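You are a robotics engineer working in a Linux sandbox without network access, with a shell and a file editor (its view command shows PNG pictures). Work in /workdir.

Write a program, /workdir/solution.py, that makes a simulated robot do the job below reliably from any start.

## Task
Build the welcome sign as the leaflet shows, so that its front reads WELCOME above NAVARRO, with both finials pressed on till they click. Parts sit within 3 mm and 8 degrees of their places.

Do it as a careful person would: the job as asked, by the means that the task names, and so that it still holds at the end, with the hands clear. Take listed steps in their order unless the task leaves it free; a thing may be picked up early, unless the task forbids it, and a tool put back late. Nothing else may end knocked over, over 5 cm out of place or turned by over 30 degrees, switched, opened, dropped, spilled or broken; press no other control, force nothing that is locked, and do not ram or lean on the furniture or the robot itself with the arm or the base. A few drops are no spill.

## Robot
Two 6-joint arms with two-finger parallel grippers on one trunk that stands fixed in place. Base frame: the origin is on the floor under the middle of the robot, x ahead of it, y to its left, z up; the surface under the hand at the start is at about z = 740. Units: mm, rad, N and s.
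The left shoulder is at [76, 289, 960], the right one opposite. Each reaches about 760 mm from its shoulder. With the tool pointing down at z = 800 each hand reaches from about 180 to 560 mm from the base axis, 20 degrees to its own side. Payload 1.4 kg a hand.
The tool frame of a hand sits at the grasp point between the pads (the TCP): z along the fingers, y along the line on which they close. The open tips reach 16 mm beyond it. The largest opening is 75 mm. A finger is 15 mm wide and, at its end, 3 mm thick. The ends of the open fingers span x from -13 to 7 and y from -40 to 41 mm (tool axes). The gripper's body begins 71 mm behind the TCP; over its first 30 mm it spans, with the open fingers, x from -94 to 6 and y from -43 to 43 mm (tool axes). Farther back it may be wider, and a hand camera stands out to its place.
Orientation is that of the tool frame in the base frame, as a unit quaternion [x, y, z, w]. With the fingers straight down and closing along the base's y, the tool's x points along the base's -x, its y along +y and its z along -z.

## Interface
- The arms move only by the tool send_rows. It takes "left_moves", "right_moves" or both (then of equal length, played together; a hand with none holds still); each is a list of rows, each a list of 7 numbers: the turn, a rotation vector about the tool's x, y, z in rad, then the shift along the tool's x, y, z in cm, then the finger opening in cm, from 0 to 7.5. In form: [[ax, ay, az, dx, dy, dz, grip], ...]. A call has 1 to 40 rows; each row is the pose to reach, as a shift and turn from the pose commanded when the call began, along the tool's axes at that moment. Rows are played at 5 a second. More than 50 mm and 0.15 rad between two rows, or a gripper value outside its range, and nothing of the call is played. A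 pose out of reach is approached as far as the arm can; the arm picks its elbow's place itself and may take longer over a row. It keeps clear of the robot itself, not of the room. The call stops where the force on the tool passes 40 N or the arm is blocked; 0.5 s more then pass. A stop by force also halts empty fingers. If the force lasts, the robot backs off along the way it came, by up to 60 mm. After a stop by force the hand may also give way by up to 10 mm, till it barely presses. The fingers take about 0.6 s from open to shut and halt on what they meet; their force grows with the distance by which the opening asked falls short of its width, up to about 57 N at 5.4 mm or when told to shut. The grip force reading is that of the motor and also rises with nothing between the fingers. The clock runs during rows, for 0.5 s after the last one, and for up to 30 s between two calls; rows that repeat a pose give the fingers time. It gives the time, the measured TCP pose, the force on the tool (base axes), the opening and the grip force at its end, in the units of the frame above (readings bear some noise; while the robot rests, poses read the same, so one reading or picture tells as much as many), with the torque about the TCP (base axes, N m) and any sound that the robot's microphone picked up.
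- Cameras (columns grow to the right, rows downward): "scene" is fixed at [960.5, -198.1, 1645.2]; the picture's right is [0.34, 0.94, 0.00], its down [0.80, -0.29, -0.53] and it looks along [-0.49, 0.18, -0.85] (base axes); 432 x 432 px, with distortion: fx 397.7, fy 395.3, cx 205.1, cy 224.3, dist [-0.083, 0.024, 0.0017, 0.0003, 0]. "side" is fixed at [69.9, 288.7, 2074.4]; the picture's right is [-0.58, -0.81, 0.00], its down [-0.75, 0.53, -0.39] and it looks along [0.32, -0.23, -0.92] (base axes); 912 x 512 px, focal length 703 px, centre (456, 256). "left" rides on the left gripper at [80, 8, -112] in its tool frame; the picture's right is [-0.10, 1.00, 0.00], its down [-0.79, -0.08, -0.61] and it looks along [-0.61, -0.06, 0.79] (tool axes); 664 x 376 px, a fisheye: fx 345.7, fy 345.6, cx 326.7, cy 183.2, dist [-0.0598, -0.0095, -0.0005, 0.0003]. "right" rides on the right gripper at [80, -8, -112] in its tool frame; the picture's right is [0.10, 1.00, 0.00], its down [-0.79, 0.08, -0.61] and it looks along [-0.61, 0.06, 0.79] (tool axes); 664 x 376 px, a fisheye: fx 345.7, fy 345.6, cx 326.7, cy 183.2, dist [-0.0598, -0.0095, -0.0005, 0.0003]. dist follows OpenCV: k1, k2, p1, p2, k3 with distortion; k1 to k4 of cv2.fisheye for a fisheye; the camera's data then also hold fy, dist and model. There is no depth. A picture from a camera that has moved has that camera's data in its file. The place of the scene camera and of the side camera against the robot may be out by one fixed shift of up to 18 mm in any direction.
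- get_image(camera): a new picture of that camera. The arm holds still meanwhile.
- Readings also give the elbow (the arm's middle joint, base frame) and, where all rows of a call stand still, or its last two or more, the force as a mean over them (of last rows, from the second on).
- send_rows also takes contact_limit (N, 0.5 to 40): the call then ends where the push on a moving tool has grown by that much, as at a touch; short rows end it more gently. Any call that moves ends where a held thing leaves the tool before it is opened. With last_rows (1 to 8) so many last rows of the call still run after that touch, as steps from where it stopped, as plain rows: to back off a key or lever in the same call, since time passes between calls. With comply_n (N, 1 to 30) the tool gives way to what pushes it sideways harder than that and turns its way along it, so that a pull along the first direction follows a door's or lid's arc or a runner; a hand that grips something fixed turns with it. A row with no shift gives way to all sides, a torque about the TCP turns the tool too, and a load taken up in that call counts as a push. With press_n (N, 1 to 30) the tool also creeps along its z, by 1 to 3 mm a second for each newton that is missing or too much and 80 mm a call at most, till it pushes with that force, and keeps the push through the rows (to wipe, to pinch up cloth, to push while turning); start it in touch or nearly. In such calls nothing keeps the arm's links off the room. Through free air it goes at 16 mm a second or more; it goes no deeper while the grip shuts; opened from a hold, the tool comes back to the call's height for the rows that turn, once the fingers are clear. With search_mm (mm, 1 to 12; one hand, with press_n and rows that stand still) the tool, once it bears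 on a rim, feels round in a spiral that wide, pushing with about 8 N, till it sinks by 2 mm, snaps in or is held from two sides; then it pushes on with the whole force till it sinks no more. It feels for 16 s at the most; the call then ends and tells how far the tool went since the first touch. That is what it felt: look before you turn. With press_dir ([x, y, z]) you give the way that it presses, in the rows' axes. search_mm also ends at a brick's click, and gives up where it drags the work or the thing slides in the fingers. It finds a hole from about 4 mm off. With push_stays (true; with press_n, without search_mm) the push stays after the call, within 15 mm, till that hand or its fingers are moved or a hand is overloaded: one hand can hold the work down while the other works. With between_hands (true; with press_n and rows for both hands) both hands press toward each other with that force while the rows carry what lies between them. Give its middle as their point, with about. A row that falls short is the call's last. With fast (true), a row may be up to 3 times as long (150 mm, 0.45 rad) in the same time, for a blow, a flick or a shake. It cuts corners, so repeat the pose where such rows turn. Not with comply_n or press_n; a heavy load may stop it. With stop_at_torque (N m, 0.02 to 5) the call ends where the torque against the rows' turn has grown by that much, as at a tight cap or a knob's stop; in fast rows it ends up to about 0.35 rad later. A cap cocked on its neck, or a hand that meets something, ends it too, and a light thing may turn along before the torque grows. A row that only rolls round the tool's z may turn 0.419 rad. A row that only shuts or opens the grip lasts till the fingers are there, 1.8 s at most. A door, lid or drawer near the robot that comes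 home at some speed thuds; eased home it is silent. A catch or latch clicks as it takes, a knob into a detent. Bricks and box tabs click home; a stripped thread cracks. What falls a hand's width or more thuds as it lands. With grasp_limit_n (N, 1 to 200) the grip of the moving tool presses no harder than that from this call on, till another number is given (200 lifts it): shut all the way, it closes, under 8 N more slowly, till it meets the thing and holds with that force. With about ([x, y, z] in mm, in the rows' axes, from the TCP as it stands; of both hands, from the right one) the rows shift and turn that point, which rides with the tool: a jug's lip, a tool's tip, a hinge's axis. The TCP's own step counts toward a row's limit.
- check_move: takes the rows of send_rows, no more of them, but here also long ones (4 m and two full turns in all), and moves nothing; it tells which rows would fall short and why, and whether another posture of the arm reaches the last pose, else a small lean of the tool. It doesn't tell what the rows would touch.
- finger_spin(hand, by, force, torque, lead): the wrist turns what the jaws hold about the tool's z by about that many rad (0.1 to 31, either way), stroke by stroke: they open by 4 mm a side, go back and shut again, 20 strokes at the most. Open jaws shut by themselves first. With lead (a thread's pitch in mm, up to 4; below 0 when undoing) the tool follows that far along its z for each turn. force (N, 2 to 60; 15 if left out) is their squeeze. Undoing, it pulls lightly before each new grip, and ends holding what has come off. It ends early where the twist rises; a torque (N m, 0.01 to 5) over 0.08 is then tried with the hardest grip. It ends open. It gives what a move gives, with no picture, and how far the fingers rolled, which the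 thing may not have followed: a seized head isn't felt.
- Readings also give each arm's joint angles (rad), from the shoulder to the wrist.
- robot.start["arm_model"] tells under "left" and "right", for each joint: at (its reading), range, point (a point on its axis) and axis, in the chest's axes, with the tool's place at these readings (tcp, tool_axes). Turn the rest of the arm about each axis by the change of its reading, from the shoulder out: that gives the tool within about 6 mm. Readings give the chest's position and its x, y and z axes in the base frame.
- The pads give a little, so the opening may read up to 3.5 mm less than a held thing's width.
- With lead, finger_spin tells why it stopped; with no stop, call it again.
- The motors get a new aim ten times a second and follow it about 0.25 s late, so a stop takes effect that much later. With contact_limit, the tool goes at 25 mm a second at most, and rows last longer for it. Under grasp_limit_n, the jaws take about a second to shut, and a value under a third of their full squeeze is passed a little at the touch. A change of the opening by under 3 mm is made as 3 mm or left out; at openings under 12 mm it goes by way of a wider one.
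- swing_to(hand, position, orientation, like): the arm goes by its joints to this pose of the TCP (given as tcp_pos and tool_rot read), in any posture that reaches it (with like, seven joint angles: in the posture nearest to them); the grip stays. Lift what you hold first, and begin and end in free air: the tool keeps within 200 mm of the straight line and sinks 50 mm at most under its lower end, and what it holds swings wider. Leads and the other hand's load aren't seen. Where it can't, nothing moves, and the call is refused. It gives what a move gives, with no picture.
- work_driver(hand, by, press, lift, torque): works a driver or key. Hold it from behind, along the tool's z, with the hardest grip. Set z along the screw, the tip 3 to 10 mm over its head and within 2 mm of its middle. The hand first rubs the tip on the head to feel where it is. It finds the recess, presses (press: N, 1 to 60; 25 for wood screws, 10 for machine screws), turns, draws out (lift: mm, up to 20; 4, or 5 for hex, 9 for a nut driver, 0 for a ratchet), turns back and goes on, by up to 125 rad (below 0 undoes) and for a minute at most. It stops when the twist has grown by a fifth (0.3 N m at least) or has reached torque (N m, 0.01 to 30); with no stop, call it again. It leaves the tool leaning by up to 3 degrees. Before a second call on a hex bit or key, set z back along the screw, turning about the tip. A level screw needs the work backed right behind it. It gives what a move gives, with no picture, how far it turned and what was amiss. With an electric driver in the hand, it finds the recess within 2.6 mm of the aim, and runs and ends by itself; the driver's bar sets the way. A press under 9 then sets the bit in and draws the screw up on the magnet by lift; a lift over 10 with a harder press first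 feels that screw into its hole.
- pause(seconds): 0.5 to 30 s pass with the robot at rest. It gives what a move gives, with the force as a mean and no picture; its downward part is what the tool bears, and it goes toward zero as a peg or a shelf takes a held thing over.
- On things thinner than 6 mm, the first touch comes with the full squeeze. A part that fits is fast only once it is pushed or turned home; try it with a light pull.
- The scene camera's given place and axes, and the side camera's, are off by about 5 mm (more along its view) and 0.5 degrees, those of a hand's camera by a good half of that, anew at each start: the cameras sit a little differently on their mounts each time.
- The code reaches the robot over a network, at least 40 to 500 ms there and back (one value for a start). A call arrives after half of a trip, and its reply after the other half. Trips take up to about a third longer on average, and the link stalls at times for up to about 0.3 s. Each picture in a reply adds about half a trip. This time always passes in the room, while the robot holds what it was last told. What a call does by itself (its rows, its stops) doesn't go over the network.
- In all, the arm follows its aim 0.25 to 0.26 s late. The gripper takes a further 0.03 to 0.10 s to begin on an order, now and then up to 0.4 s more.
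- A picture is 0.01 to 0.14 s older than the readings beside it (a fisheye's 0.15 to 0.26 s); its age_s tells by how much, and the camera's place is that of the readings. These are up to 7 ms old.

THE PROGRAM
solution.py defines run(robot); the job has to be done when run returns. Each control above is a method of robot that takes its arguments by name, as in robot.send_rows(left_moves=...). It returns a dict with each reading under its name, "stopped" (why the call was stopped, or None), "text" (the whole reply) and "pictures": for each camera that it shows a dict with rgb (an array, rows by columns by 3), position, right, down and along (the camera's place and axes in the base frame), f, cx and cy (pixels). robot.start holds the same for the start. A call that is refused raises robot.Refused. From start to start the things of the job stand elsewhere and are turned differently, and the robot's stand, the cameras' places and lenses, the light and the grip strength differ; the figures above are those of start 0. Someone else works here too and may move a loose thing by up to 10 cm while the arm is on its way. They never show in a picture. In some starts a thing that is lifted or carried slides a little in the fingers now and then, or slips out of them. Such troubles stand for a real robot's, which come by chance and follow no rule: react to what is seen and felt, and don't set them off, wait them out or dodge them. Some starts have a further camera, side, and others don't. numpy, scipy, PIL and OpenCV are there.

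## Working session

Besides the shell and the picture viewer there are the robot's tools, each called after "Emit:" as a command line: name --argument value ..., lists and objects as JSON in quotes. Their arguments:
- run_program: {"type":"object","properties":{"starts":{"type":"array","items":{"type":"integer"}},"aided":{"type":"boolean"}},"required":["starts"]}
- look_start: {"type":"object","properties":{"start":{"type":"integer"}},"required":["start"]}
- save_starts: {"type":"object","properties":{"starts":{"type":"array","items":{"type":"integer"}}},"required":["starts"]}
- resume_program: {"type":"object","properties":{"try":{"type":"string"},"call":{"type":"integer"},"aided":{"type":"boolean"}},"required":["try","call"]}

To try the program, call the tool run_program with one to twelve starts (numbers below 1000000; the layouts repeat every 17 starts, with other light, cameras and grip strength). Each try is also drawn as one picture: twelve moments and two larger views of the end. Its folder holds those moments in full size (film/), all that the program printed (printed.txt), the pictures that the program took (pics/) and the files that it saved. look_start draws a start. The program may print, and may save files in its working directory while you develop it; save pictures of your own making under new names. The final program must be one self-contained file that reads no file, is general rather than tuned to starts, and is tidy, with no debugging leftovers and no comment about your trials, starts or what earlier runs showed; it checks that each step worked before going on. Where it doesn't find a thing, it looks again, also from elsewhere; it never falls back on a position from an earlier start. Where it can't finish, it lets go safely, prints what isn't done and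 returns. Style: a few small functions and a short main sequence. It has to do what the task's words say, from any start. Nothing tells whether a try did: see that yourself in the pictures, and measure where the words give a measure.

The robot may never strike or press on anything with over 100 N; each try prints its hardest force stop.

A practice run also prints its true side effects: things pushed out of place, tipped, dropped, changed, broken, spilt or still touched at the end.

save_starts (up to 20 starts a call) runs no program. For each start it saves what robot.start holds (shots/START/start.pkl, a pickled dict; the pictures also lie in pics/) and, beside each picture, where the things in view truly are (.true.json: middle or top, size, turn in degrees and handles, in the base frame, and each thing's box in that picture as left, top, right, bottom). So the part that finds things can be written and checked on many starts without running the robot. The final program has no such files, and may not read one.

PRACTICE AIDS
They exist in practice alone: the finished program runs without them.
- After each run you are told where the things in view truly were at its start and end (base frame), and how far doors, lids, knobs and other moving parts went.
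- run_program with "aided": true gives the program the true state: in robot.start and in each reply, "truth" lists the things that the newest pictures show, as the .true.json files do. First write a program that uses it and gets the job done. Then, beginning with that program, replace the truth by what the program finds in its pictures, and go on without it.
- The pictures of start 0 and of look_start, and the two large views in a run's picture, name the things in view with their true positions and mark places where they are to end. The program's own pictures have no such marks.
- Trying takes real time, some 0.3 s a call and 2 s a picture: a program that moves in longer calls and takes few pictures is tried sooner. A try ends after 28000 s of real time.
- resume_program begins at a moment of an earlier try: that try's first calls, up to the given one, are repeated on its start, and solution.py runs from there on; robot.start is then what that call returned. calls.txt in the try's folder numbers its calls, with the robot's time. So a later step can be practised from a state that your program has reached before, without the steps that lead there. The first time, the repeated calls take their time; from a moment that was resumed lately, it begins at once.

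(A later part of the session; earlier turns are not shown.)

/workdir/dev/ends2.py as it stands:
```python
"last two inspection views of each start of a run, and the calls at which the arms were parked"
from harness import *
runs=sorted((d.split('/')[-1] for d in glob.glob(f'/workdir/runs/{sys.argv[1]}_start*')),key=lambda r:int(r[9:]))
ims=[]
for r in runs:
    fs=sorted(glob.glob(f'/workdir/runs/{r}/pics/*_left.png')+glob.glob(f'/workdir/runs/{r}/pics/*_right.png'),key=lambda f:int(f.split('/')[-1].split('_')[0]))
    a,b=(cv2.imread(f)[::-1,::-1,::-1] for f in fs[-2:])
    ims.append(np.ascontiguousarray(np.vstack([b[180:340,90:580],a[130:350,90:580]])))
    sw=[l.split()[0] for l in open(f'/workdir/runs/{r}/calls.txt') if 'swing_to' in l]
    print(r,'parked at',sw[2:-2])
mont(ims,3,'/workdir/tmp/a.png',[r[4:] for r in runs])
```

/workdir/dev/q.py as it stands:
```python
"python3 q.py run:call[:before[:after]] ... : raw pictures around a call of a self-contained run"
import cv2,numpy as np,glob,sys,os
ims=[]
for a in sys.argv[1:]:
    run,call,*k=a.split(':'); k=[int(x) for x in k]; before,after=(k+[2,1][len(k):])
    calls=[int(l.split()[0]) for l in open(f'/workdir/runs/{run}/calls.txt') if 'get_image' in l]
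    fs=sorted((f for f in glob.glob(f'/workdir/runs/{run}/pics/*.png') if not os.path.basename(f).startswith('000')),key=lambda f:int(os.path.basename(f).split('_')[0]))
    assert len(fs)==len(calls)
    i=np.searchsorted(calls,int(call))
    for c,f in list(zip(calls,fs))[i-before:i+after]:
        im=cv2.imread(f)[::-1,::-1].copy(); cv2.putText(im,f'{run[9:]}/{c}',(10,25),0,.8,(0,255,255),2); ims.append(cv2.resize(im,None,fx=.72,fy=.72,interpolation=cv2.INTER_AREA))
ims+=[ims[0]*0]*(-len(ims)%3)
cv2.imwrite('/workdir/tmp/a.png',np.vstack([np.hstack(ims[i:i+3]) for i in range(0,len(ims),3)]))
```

View /workdir/tmp/a.png

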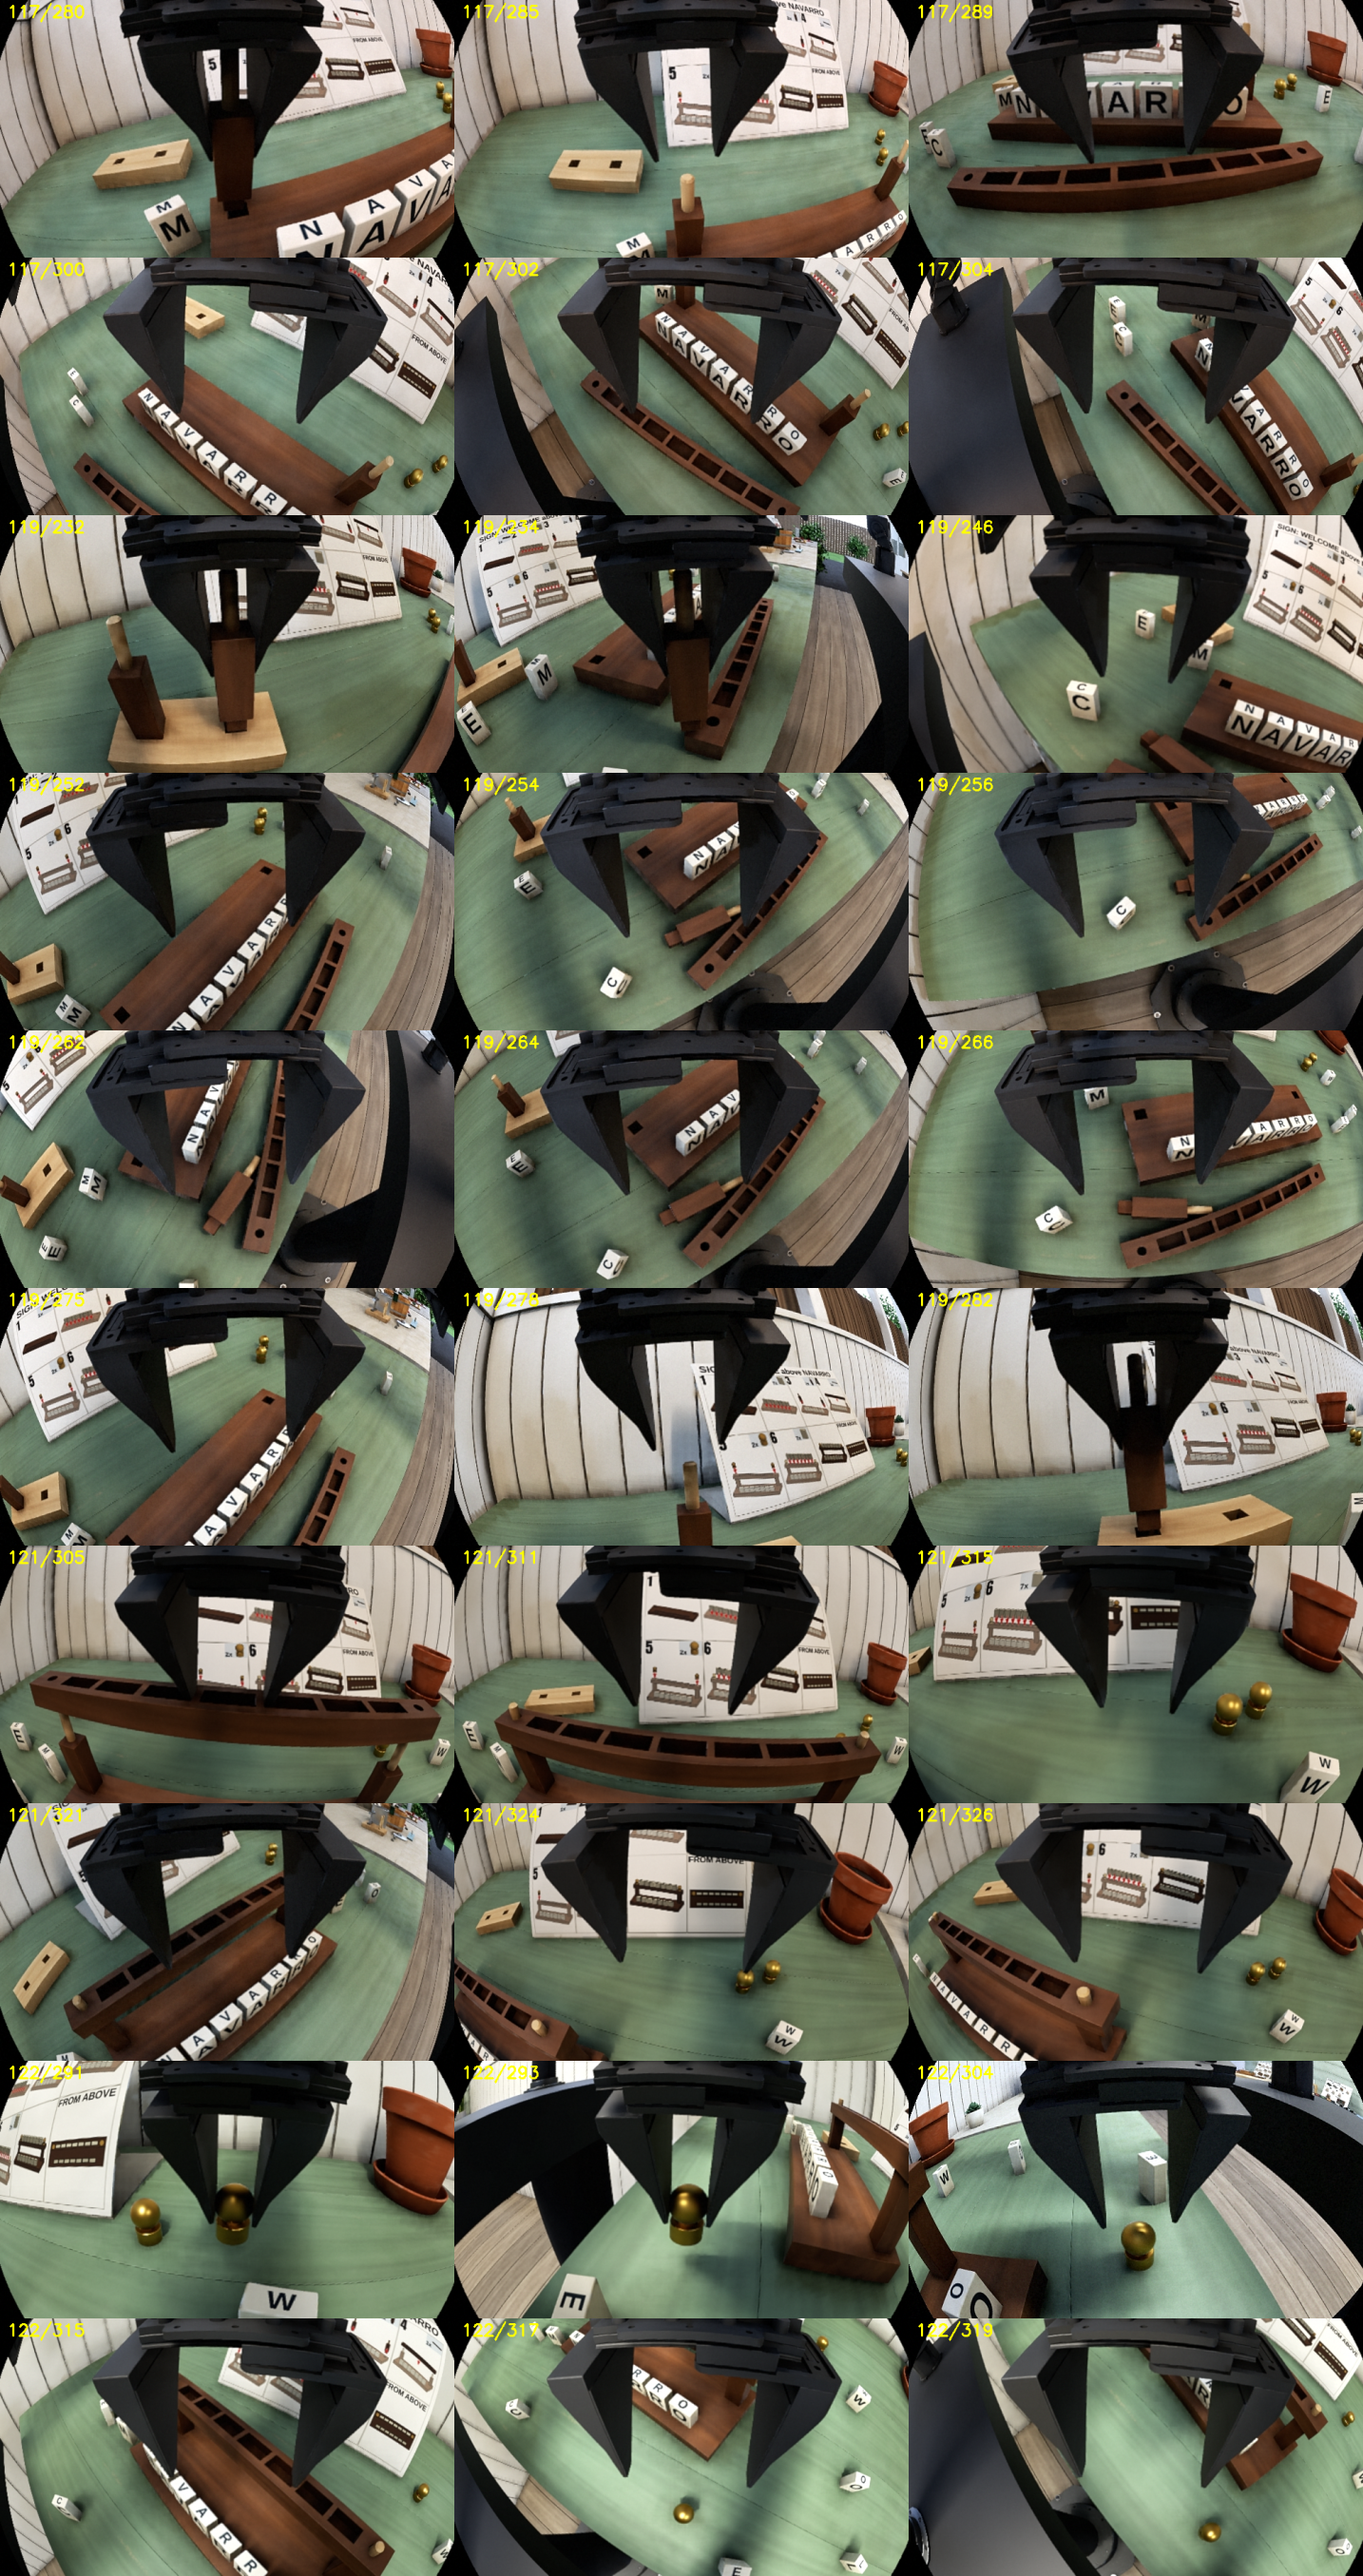

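Emit:
run_program --starts '[125,126,127,128,129,130,131,132]'

```text
start 125: the program ran to its end; ended at 1514 s after 562 calls; force stops 0; side effects: none; picture: runs/052_start125/film.png
truly, at the start (base frame, mm): sign base middle [534.0, 100.0, 753.0], turned -80.0 degrees; sign post middle [706.0, 401.0, 808.0], turned -65.0 degrees; sign post middle [735.0, 338.0, 808.0], turned -65.0 degrees; letter rail middle [369.0, 12.0, 751.0], turned -95.0 degrees; letter block middle [606.0, -282.0, 763.0], turned -58.0 degrees; letter block middle [598.0, 350.0, 763.0], turned -59.0 degrees; letter block middle [476.0, -289.0, 763.0], turned -82.0 degrees; letter block middle [301.0, 385.0, 763.0], turned -101.0 degrees; letter block middle [482.0, -133.0, 763.0], turned -80.0 degrees; letter block middle [539.0, 326.0, 763.0], turned -53.0 degrees; letter block middle [565.0, -184.0, 763.0], turned -102.0 degrees; letter block middle [601.0, 458.0, 763.0], turned -124.0 degrees; letter block middle [432.0, -264.0, 763.0], turned -96.0 degrees; letter block middle [444.0, 486.0, 763.0], turned -63.0 degrees; letter block middle [510.0, 385.0, 763.0], turned -105.0 degrees; letter block middle [566.0, -116.0, 763.0], turned -120.0 degrees
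truly, at the end (base frame, mm): sign base middle [448.0, 81.0, 753.0], turned -89.0 degrees; sign post middle [479.0, 232.0, 808.0], turned -179.0 degrees; sign post middle [485.0, -68.0, 808.0], turned -179.0 degrees; letter rail middle [482.0, 82.0, 843.0], turned -89.0 degrees; letter block middle [480.0, 197.0, 865.0], turned -89.0 degrees; letter block middle [480.0, 158.0, 865.0], turned -89.0 degrees; letter block middle [481.0, 120.0, 865.0], turned -89.0 degrees; letter block middle [482.0, 82.0, 865.0], turned -89.0 degrees; letter block middle [416.0, -34.0, 777.0], turned -89.0 degrees; letter block middle [484.0, 7.0, 865.0], turned -90.0 degrees; letter block middle [484.0, -32.0, 865.0], turned -89.0 degrees; letter block middle [412.0, 195.0, 777.0], turned -89.0 degrees; letter block middle [414.0, 81.0, 777.0], turned -91.0 degrees; letter block middle [414.0, 119.0, 777.0], turned -89.0 degrees; letter block middle [413.0, 157.0, 777.0], turned -89.0 degrees; letter block middle [416.0, 5.0, 777.0], turned -90.0 degrees
The sign is built.

start 126: the program ran to its end; ended at 1227 s after 541 calls; force stops 0; side effects: none; picture: runs/052_start126/film.png
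truly, at the start (base frame, mm): sign base middle [555.0, 49.0, 753.0], turned -107.0 degrees; sign post middle [593.0, 404.0, 808.0], turned -94.0 degrees; sign post middle [589.0, 334.0, 808.0], turned -94.0 degrees; letter rail middle [382.0, 17.0, 751.0], turned -88.0 degrees; letter block middle [480.0, -305.0, 763.0], turned -60.0 degrees; letter block middle [486.0, 386.0, 763.0], turned -100.0 degrees; letter block middle [454.0, -386.0, 763.0], turned -94.0 degrees; letter block middle [381.0, 317.0, 763.0], turned -67.0 degrees; letter block middle [558.0, -180.0, 763.0], turned -92.0 degrees; letter block middle [483.0, 267.0, 763.0], turned -97.0 degrees; letter block middle [402.0, -239.0, 763.0], turned -92.0 degrees; letter block middle [482.0, 476.0, 763.0], turned -93.0 degrees; letter block middle [562.0, -304.0, 763.0], turned -76.0 degrees; letter block middle [435.0, 385.0, 763.0], turned -122.0 degrees; letter block middle [520.0, 291.0, 763.0], turned -94.0 degrees; letter block middle [468.0, -209.0, 763.0], turned -102.0 degrees
truly, at the end (base frame, mm): sign base middle [446.0, 14.0, 753.0], turned -88.0 degrees; sign post middle [474.0, 164.0, 808.0], turned -88.0 degrees; sign post middle [485.0, -135.0, 808.0], turned -88.0 degrees; letter rail middle [479.0, 15.0, 843.0], turned -88.0 degrees; letter block middle [475.0, 129.0, 865.0], turned -88.0 degrees; letter block middle [476.0, 91.0, 865.0], turned -88.0 degrees; letter block middle [478.0, 53.0, 865.0], turned -88.0 degrees; letter block middle [479.0, 15.0, 865.0], turned -88.0 degrees; letter block middle [416.0, -102.0, 777.0], turned -88.0 degrees; letter block middle [482.0, -60.0, 865.0], turned -88.0 degrees; letter block middle [483.0, -99.0, 865.0], turned -88.0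 degrees; letter block middle [408.0, 126.0, 777.0], turned -90.0 degrees; letter block middle [412.0, 13.0, 777.0], turned -90.0 degrees; letter block middle [411.0, 51.0, 777.0], turned -88.0 degrees; letter block middle [409.0, 89.0, 777.0], turned -89.0 degrees; letter block middle [415.0, -63.0, 777.0], turned -88.0 degrees
The sign is built.

start 127: the program ran to its end; ended at 1510 s after 579 calls; force stops 0; side effects: none; picture: runs/052_start127/film.png
truly, at the start (base frame, mm): sign base middle [602.0, 49.0, 753.0], turned -80.0 degrees; sign post middle [642.0, 396.0, 808.0], turned -94.0 degrees; sign post middle [638.0, 326.0, 808.0], turned -94.0 degrees; letter rail middle [446.0, 10.0, 751.0], turned -100.0 degrees; letter block middle [571.0, -325.0, 763.0], turned -126.0 degrees; letter block middle [548.0, 403.0, 763.0], turned -79.0 degrees; letter block middle [406.0, -228.0, 763.0], turned -62.0 degrees; letter block middle [489.0, 360.0, 763.0], turned -107.0 degrees; letter block middle [553.0, -198.0, 763.0], turned -122.0 degrees; letter block middle [532.0, 266.0, 763.0], turned -79.0 degrees; letter block middle [485.0, -226.0, 763.0], turned -126.0 degrees; letter block middle [438.0, 464.0, 763.0], turned -59.0 degrees; letter block middle [476.0, -301.0, 763.0], turned -78.0 degrees; letter block middle [434.0, 331.0, 763.0], turned -64.0 degrees; letter block middle [552.0, 342.0, 763.0], turned -92.0 degrees; letter block middle [615.0, -184.0, 763.0], turned -80.0 degrees
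truly, at the end (base frame, mm): sign base middle [447.0, 5.0, 753.0], turned -89.0 degrees; sign post middle [478.0, 155.0, 808.0], turned -179.0 degrees; sign post middle [483.0, -144.0, 808.0], turned -179.0 degrees; letter rail middle [481.0, 6.0, 843.0], turned -89.0 degrees; letter block middle [479.0, 120.0, 865.0], turned -89.0 degrees; letter block middle [480.0, 82.0, 865.0], turned -89.0 degrees; letter block middle [480.0, 44.0, 865.0], turned -90.0 degrees; letter block middle [481.0, 6.0, 865.0], turned -89.0 degrees; letter block middle [415.0, -110.0, 777.0], turned -89.0 degrees; letter block middle [483.0, -69.0, 865.0], turned -89.0 degrees; letter block middle [483.0, -108.0, 865.0], turned -89.0 degrees; letter block middle [411.0, 119.0, 777.0], turned -91.0 degrees; letter block middle [413.0, 5.0, 777.0], turned -90.0 degrees; letter block middle [413.0, 43.0, 777.0], turned -89.0 degrees; letter block middle [412.0, 81.0, 777.0], turned -90.0 degrees; letter block middle [415.0, -71.0, 777.0], turned -89.0 degrees
The sign is built.

start 128: the program ran to its end; ended at 1327 s after 570 calls; force stops 0; side effects: none; picture: runs/052_start128/film.png
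truly, at the start (base frame, mm): sign base middle [567.0, 38.0, 753.0], turned -74.0 degrees; sign post middle [617.0, 367.0, 808.0], turned -97.0 degrees; sign post middle [608.0, 298.0, 808.0], turned -97.0 degrees; letter rail middle [367.0, 99.0, 751.0], turned -85.0 degrees; letter block middle [499.0, -323.0, 763.0], turned -124.0 degrees; letter block middle [477.0, 429.0, 763.0], turned -103.0 degrees; letter block middle [375.0, -282.0, 763.0], turned -105.0 degrees; letter block middle [358.0, 351.0, 763.0], turned -123.0 degrees; letter block middle [482.0, -203.0, 763.0], turned -111.0 degrees; letter block middle [495.0, 253.0, 763.0], turned -100.0 degrees; letter block middle [561.0, -199.0, 763.0], turned -112.0 degrees; letter block middle [541.0, 422.0, 763.0], turned -106.0 degrees; letter block middle [436.0, -329.0, 763.0], turned -112.0 degrees; letter block middle [419.0, 444.0, 763.0], turned -105.0 degrees; letter block middle [447.0, 371.0, 763.0], turned -121.0 degrees; letter block middle [410.0, -212.0, 763.0], turned -101.0 degrees
truly, at the end (base frame, mm): sign base middle [487.0, 9.0, 753.0], turned -88.0 degrees; sign post middle [514.0, 161.0, 808.0], turned -88.0 degrees; sign post middle [527.0, -139.0, 808.0], turned -177.0 degrees; letter rail middle [520.0, 11.0, 843.0], turned -88.0 degrees; letter block middle [515.0, 125.0, 865.0], turned -88.0 degrees; letter block middle [517.0, 87.0, 865.0], turned -88.0 degrees; letter block middle [519.0, 49.0, 865.0], turned -88.0 degrees; letter block middle [520.0, 11.0, 865.0], turned -88.0 degrees; letter block middle [458.0, -106.0, 777.0], turned -88.0 degrees; letter block middle [524.0, -64.0, 865.0], turned -88.0 degrees; letter block middle [524.0, -103.0, 865.0], turned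 -88.0 degrees; letter block middle [448.0, 122.0, 777.0], turned -89.0 degrees; letter block middle [452.0, 8.0, 777.0], turned -88.0 degrees; letter block middle [451.0, 46.0, 777.0], turned -88.0 degrees; letter block middle [449.0, 84.0, 777.0], turned -89.0 degrees; letter block middle [456.0, -68.0, 777.0], turned -88.0 degrees
The sign is built.

start 129: the program ran to its end; ended at 1424 s after 609 calls; force stops 0; side effects: none; picture: runs/052_start129/film.png
truly, at the start (base frame, mm): sign base middle [525.0, 108.0, 753.0], turned -99.0 degrees; sign post middle [614.0, 427.0, 808.0], turned -97.0 degrees; sign post middle [606.0, 357.0, 808.0], turned -97.0 degrees; letter rail middle [391.0, -3.0, 751.0], turned -92.0 degrees; letter block middle [569.0, -246.0, 763.0], turned -56.0 degrees; letter block middle [473.0, 453.0, 763.0], turned -88.0 degrees; letter block middle [469.0, -316.0, 763.0], turned -118.0 degrees; letter block middle [355.0, 366.0, 763.0], turned -116.0 degrees; letter block middle [618.0, -111.0, 763.0], turned -115.0 degrees; letter block middle [404.0, 262.0, 763.0], turned -123.0 degrees; letter block middle [553.0, -146.0, 763.0], turned -68.0 degrees; letter block middle [525.0, 509.0, 763.0], turned -108.0 degrees; letter block middle [492.0, -118.0, 763.0], turned -78.0 degrees; letter block middle [324.0, 435.0, 763.0], turned -62.0 degrees; letter block middle [522.0, 325.0, 763.0], turned -77.0 degrees; letter block middle [524.0, -249.0, 763.0], turned -110.0 degrees
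truly, at the end (base frame, mm): sign base middle [446.0, 18.0, 753.0], turned -88.0 degrees; sign post middle [475.0, 169.0, 808.0], turned -178.0 degrees; sign post middle [485.0, -131.0, 808.0], turned -178.0 degrees; letter rail middle [480.0, 19.0, 843.0], turned -88.0 degrees; letter block middle [476.0, 134.0, 865.0], turned -88.0 degrees; letter block middle [478.0, 96.0, 865.0], turned -88.0 degrees; letter block middle [478.0, 58.0, 865.0], turned -88.0 degrees; letter block middle [479.0, 20.0, 865.0], turned -89.0 degrees; letter block middle [416.0, -97.0, 777.0], turned -88.0 degrees; letter block middle [482.0, -56.0, 865.0], turned -88.0 degrees; letter block middle [483.0, -95.0, 865.0], turned -89.0 degrees; letter block middle [409.0, 131.0, 777.0], turned -88.0 degrees; letter block middle [412.0, 17.0, 777.0], turned -90.0 degrees; letter block middle [411.0, 55.0, 777.0], turned -88.0 degrees; letter block middle [410.0, 93.0, 777.0], turned -90.0 degrees; letter block middle [414.0, -59.0, 777.0], turned -88.0 degrees
The sign is built.

start 130: the program ran to its end; ended at 1347 s after 547 calls; force stops 0; side effects: none; picture: runs/052_start130/film.png
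truly, at the start (base frame, mm): sign base middle [474.0, -74.0, 753.0], turned -89.0 degrees; sign post middle [690.0, 257.0, 808.0], turned -101.0 degrees; sign post middle [676.0, 188.0, 808.0], turned -101.0 degrees; letter rail middle [331.0, -89.0, 751.0], turned -100.0 degrees; letter block middle [527.0, -355.0, 763.0], turned -67.0 degrees; letter block middle [347.0, 294.0, 763.0], turned -63.0 degrees; letter block middle [389.0, -457.0, 763.0], turned -109.0 degrees; letter block middle [396.0, 262.0, 763.0], turned -113.0 degrees; letter block middle [581.0, -193.0, 763.0], turned -110.0 degrees; letter block middle [571.0, 160.0, 763.0], turned -93.0 degrees; letter block middle [294.0, -297.0, 763.0], turned -68.0 degrees; letter block middle [475.0, 355.0, 763.0], turned -79.0 degrees; letter block middle [416.0, -403.0, 763.0], turned -119.0 degrees; letter block middle [353.0, 235.0, 763.0], turned -98.0 degrees; letter block middle [396.0, 133.0, 763.0], turned -117.0 degrees; letter block middle [430.0, -337.0, 763.0], turned -56.0 degrees
truly, at the end (base frame, mm): sign base middle [472.0, -74.0, 753.0], turned -90.0 degrees; sign post middle [505.0, 75.0, 808.0], turned -90.0 degrees; sign post middle [506.0, -224.0, 808.0], turned -180.0 degrees; letter rail middle [505.0, -74.0, 843.0], turned -90.0 degrees; letter block middle [504.0, 39.0, 865.0], turned -91.0 degrees; letter block middle [505.0, 1.0, 865.0], turned -90.0 degrees; letter block middle [505.0, -36.0, 865.0], turned -90.0 degrees; letter block middle [505.0, -74.0, 865.0], turned -90.0 degrees; letter block middle [439.0, -189.0, 777.0], turned -90.0 degrees; letter block middle [506.0, -150.0, 865.0], turned -90.0 degrees; letter block middle [505.0, -189.0, 865.0],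 turned -90.0 degrees; letter block middle [437.0, 40.0, 777.0], turned -91.0 degrees; letter block middle [438.0, -74.0, 777.0], turned -91.0 degrees; letter block middle [438.0, -36.0, 777.0], turned -90.0 degrees; letter block middle [438.0, 1.0, 777.0], turned -91.0 degrees; letter block middle [439.0, -150.0, 777.0], turned -90.0 degrees
The sign is built.

start 131: the program ran to its end; ended at 1358 s after 592 calls; force stops 0; side effects: none; picture: runs/052_start131/film.png
truly, at the start (base frame, mm): sign base middle [573.0, -14.0, 753.0], turned -74.0 degrees; sign post middle [623.0, 353.0, 808.0], turned -104.0 degrees; sign post middle [606.0, 285.0, 808.0], turned -104.0 degrees; letter rail middle [378.0, -53.0, 751.0], turned -101.0 degrees; letter block middle [644.0, -240.0, 763.0], turned -82.0 degrees; letter block middle [477.0, 372.0, 763.0], turned -81.0 degrees; letter block middle [563.0, -446.0, 763.0], turned -94.0 degrees; letter block middle [578.0, 205.0, 763.0], turned -72.0 degrees; letter block middle [496.0, -230.0, 763.0], turned -91.0 degrees; letter block middle [528.0, 199.0, 763.0], turned -89.0 degrees; letter block middle [443.0, -259.0, 763.0], turned -112.0 degrees; letter block middle [429.0, 326.0, 763.0], turned -90.0 degrees; letter block middle [431.0, -381.0, 763.0], turned -55.0 degrees; letter block middle [355.0, 336.0, 763.0], turned -69.0 degrees; letter block middle [419.0, 193.0, 763.0], turned -110.0 degrees; letter block middle [393.0, -262.0, 763.0], turned -124.0 degrees
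truly, at the end (base frame, mm): sign base middle [446.0, -10.0, 753.0], turned -90.0 degrees; sign post middle [481.0, 139.0, 808.0], turned -90.0 degrees; sign post middle [479.0, -160.0, 808.0], turned 90.0 degrees; letter rail middle [480.0, -10.0, 843.0], turned -90.0 degrees; letter block middle [481.0, 104.0, 865.0], turned -90.0 degrees; letter block middle [480.0, 66.0, 865.0], turned -91.0 degrees; letter block middle [480.0, 28.0, 865.0], turned -90.0 degrees; letter block middle [480.0, -10.0, 865.0], turned -90.0 degrees; letter block middle [412.0, -124.0, 777.0], turned -91.0 degrees; letter block middle [479.0, -86.0, 865.0], turned -92.0 degrees; letter block middle [479.0, -124.0, 865.0], turned -90.0 degrees; letter block middle [413.0, 104.0, 777.0], turned -91.0 degrees; letter block middle [412.0, -10.0, 777.0], turned -92.0 degrees; letter block middle [413.0, 28.0, 777.0], turned -91.0 degrees; letter block middle [413.0, 66.0, 777.0], turned -91.0 degrees; letter block middle [412.0, -85.0, 777.0], turned -90.0 degrees
The sign is built.

start 132: the program ran to its end; ended at 1348 s after 546 calls; force stops 0; side effects: none; picture: runs/052_start132/film.png
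truly, at the start (base frame, mm): sign base middle [493.0, 96.0, 753.0], turned -90.0 degrees; sign post middle [647.0, 456.0, 808.0], turned -106.0 degrees; sign post middle [627.0, 388.0, 808.0], turned -106.0 degrees; letter rail middle [394.0, 7.0, 751.0], turned -90.0 degrees; letter block middle [620.0, -277.0, 763.0], turned -87.0 degrees; letter block middle [480.0, 340.0, 763.0], turned -95.0 degrees; letter block middle [384.0, -241.0, 763.0], turned -113.0 degrees; letter block middle [329.0, 332.0, 763.0], turned -114.0 degrees; letter block middle [542.0, -117.0, 763.0], turned -125.0 degrees; letter block middle [623.0, 262.0, 763.0], turned -71.0 degrees; letter block middle [464.0, -146.0, 763.0], turned -126.0 degrees; letter block middle [501.0, 446.0, 763.0], turned -123.0 degrees; letter block middle [435.0, -245.0, 763.0], turned -71.0 degrees; letter block middle [431.0, 414.0, 763.0], turned -60.0 degrees; letter block middle [525.0, 332.0, 763.0], turned -78.0 degrees; letter block middle [646.0, -225.0, 763.0], turned -94.0 degrees
truly, at the end (base frame, mm): sign base middle [486.0, 95.0, 753.0], turned -90.0 degrees; sign post middle [519.0, 245.0, 808.0], turned -180.0 degrees; sign post middle [521.0, -55.0, 808.0], turned 90.0 degrees; letter rail middle [520.0, 95.0, 843.0], turned -90.0 degrees; letter block middle [520.0, 210.0, 865.0], turned -90.0 degrees; letter block middle [520.0, 172.0, 865.0], turned -90.0 degrees; letter block middle [520.0, 134.0, 865.0], turned -90.0 degrees; letter block middle [520.0, 96.0, 865.0], turned -90.0 degrees; letter block middle [453.0, -20.0, 777.0], turned -89.0 degrees; letter block middle [521.0, 20.0, 865.0], turned -90.0 degrees; letter block middle [520.0, -18.0, 865.0], turned -90.0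 degrees; letter block middle [452.0, 209.0, 777.0], turned -91.0 degrees; letter block middle [452.0, 95.0, 777.0], turned -91.0 degrees; letter block middle [452.0, 133.0, 777.0], turned -91.0 degrees; letter block middle [452.0, 171.0, 777.0], turned -90.0 degrees; letter block middle [453.0, 19.0, 777.0], turned -90.0 degrees
The sign is built.
```

```bash
cd /workdir/dev; python3 ends2.py 052
```

```text
052_start125 parked at []
052_start126 parked at ['86', '88', '268', '270']
052_start127 parked at ['85', '87']
052_start128 parked at ['349', '351']
052_start129 parked at []
052_start130 parked at ['209', '211']
052_start131 parked at ['86', '88', '295', '297']
052_start132 parked at []
```

View /workdir/tmp/a.png

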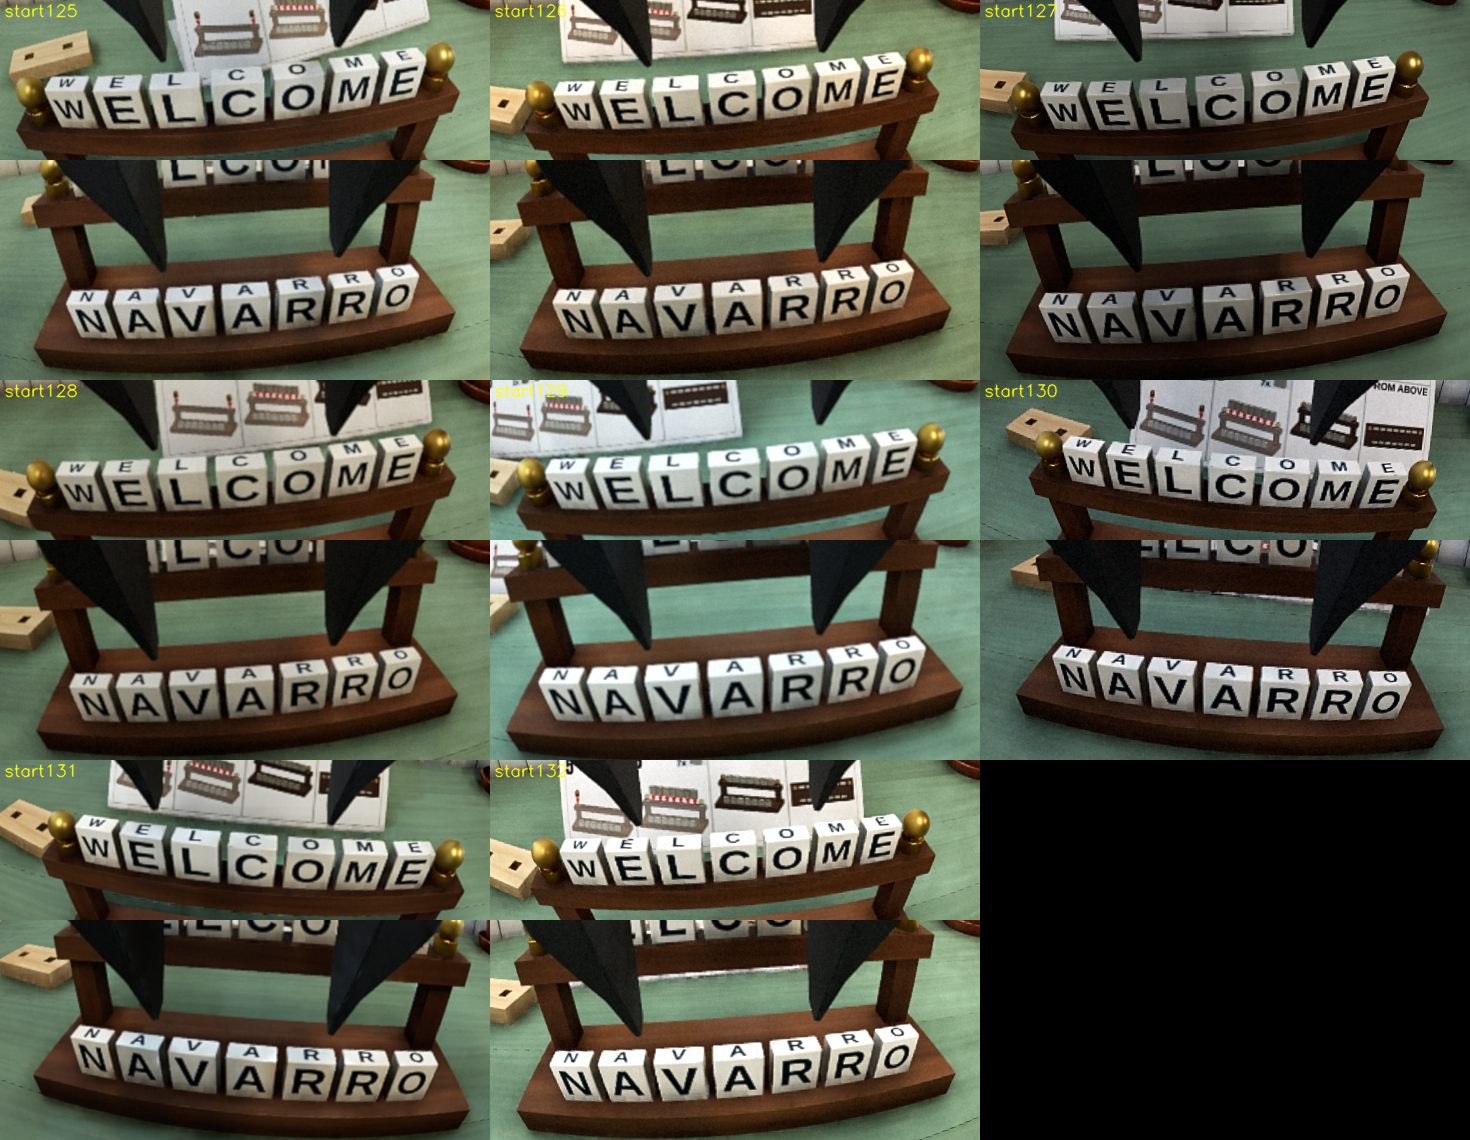

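```bash
cd /workdir/dev; for s in 126:78:88 127:77:87 131:78:88; do IFS=: read a b c <<< $s; echo $a; sed -n "${b},${c}p" ../runs/052_start$a/calls.txt | tr '\n' ';'; echo; done; python3 q.py 052_start126:86:1:2 052_start127:85:1:2 052_start131:86:1:2 052_start126:268:2:1 052_start128:349:2:1 052_start130:209:2:1 052_start131:295:2:1
```

```text
126
78 107.6 s get_image;79 109.6 s send_rows;80 109.7 s get_image;81 120.7 s send_rows;82 124.7 s send_rows;83 127.7 s send_rows;84 127.8 s get_image;85 132.3 s send_rows;86 133.0 s swing_to;87 134.0 s send_rows;88 134.8 s swing_to;
127
77 129.9 s send_rows;78 130.2 s get_image;79 132.6 s send_rows;80 132.9 s get_image;81 143.3 s send_rows;82 146.5 s send_rows;83 146.8 s get_image;84 148.8 s send_rows;85 149.8 s swing_to;86 154.5 s send_rows;87 155.5 s swing_to;
131
78 111.2 s get_image;79 113.5 s send_rows;80 113.6 s get_image;81 123.9 s send_rows;82 128.5 s send_rows;83 131.5 s send_rows;84 131.6 s get_image;85 136.8 s send_rows;86 137.6 s swing_to;87 138.6 s send_rows;88 139.4 s swing_to;
```

View /workdir/tmp/a.png

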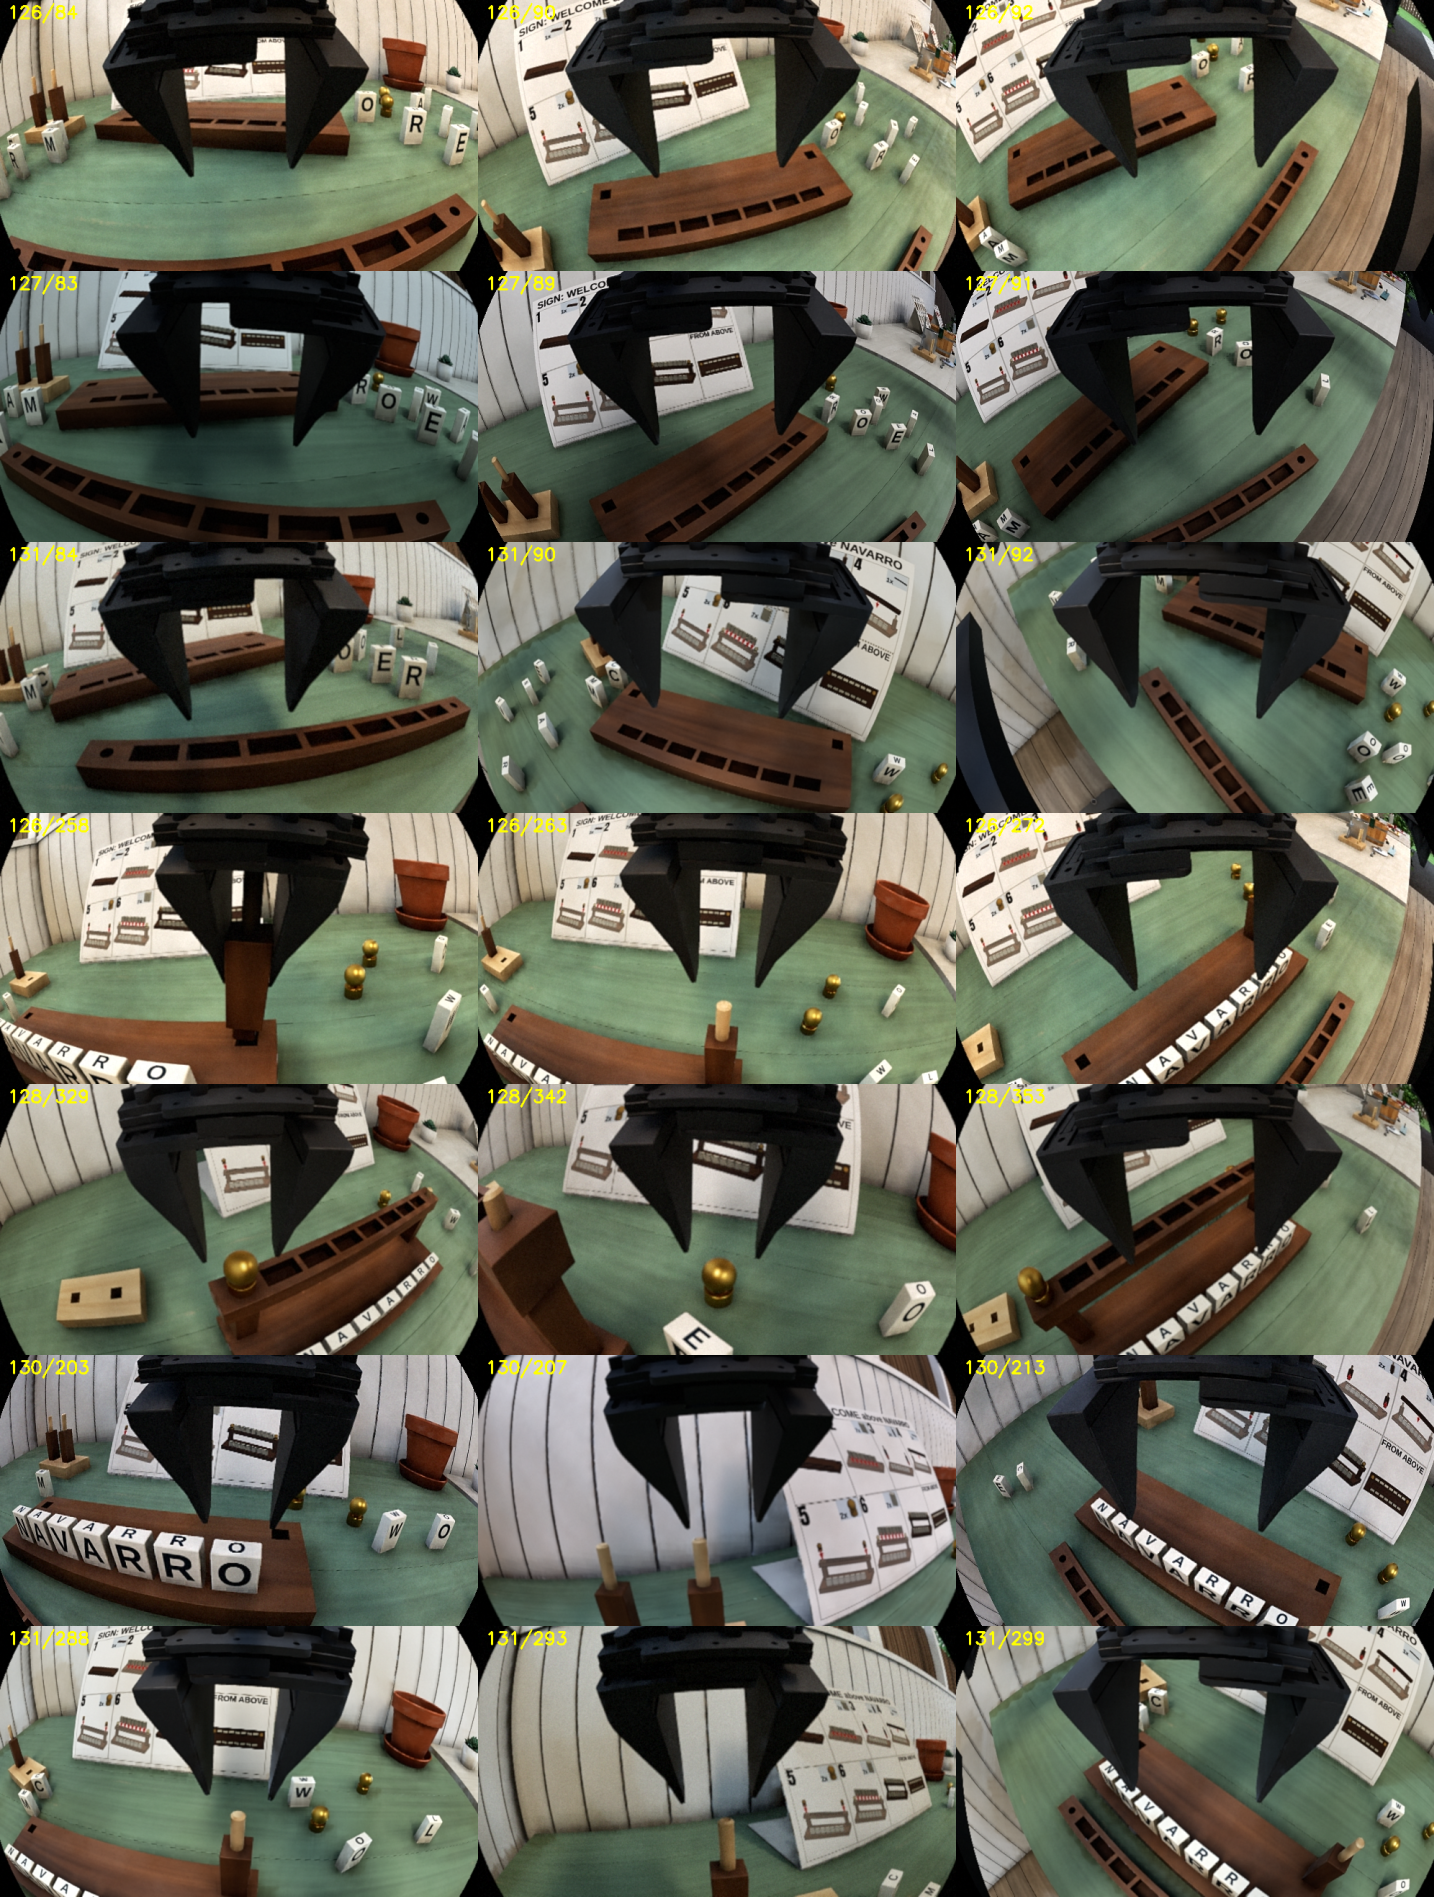

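```bash
cd /workdir/dev; cat full.py; cp full.py ../solution.py
```

```text
import sys; sys.path.insert(0,'/workdir/dev')
from harness import *
def run(robot):
    w=setup(robot); checkpoints(); quiet(sign.run,w)
```

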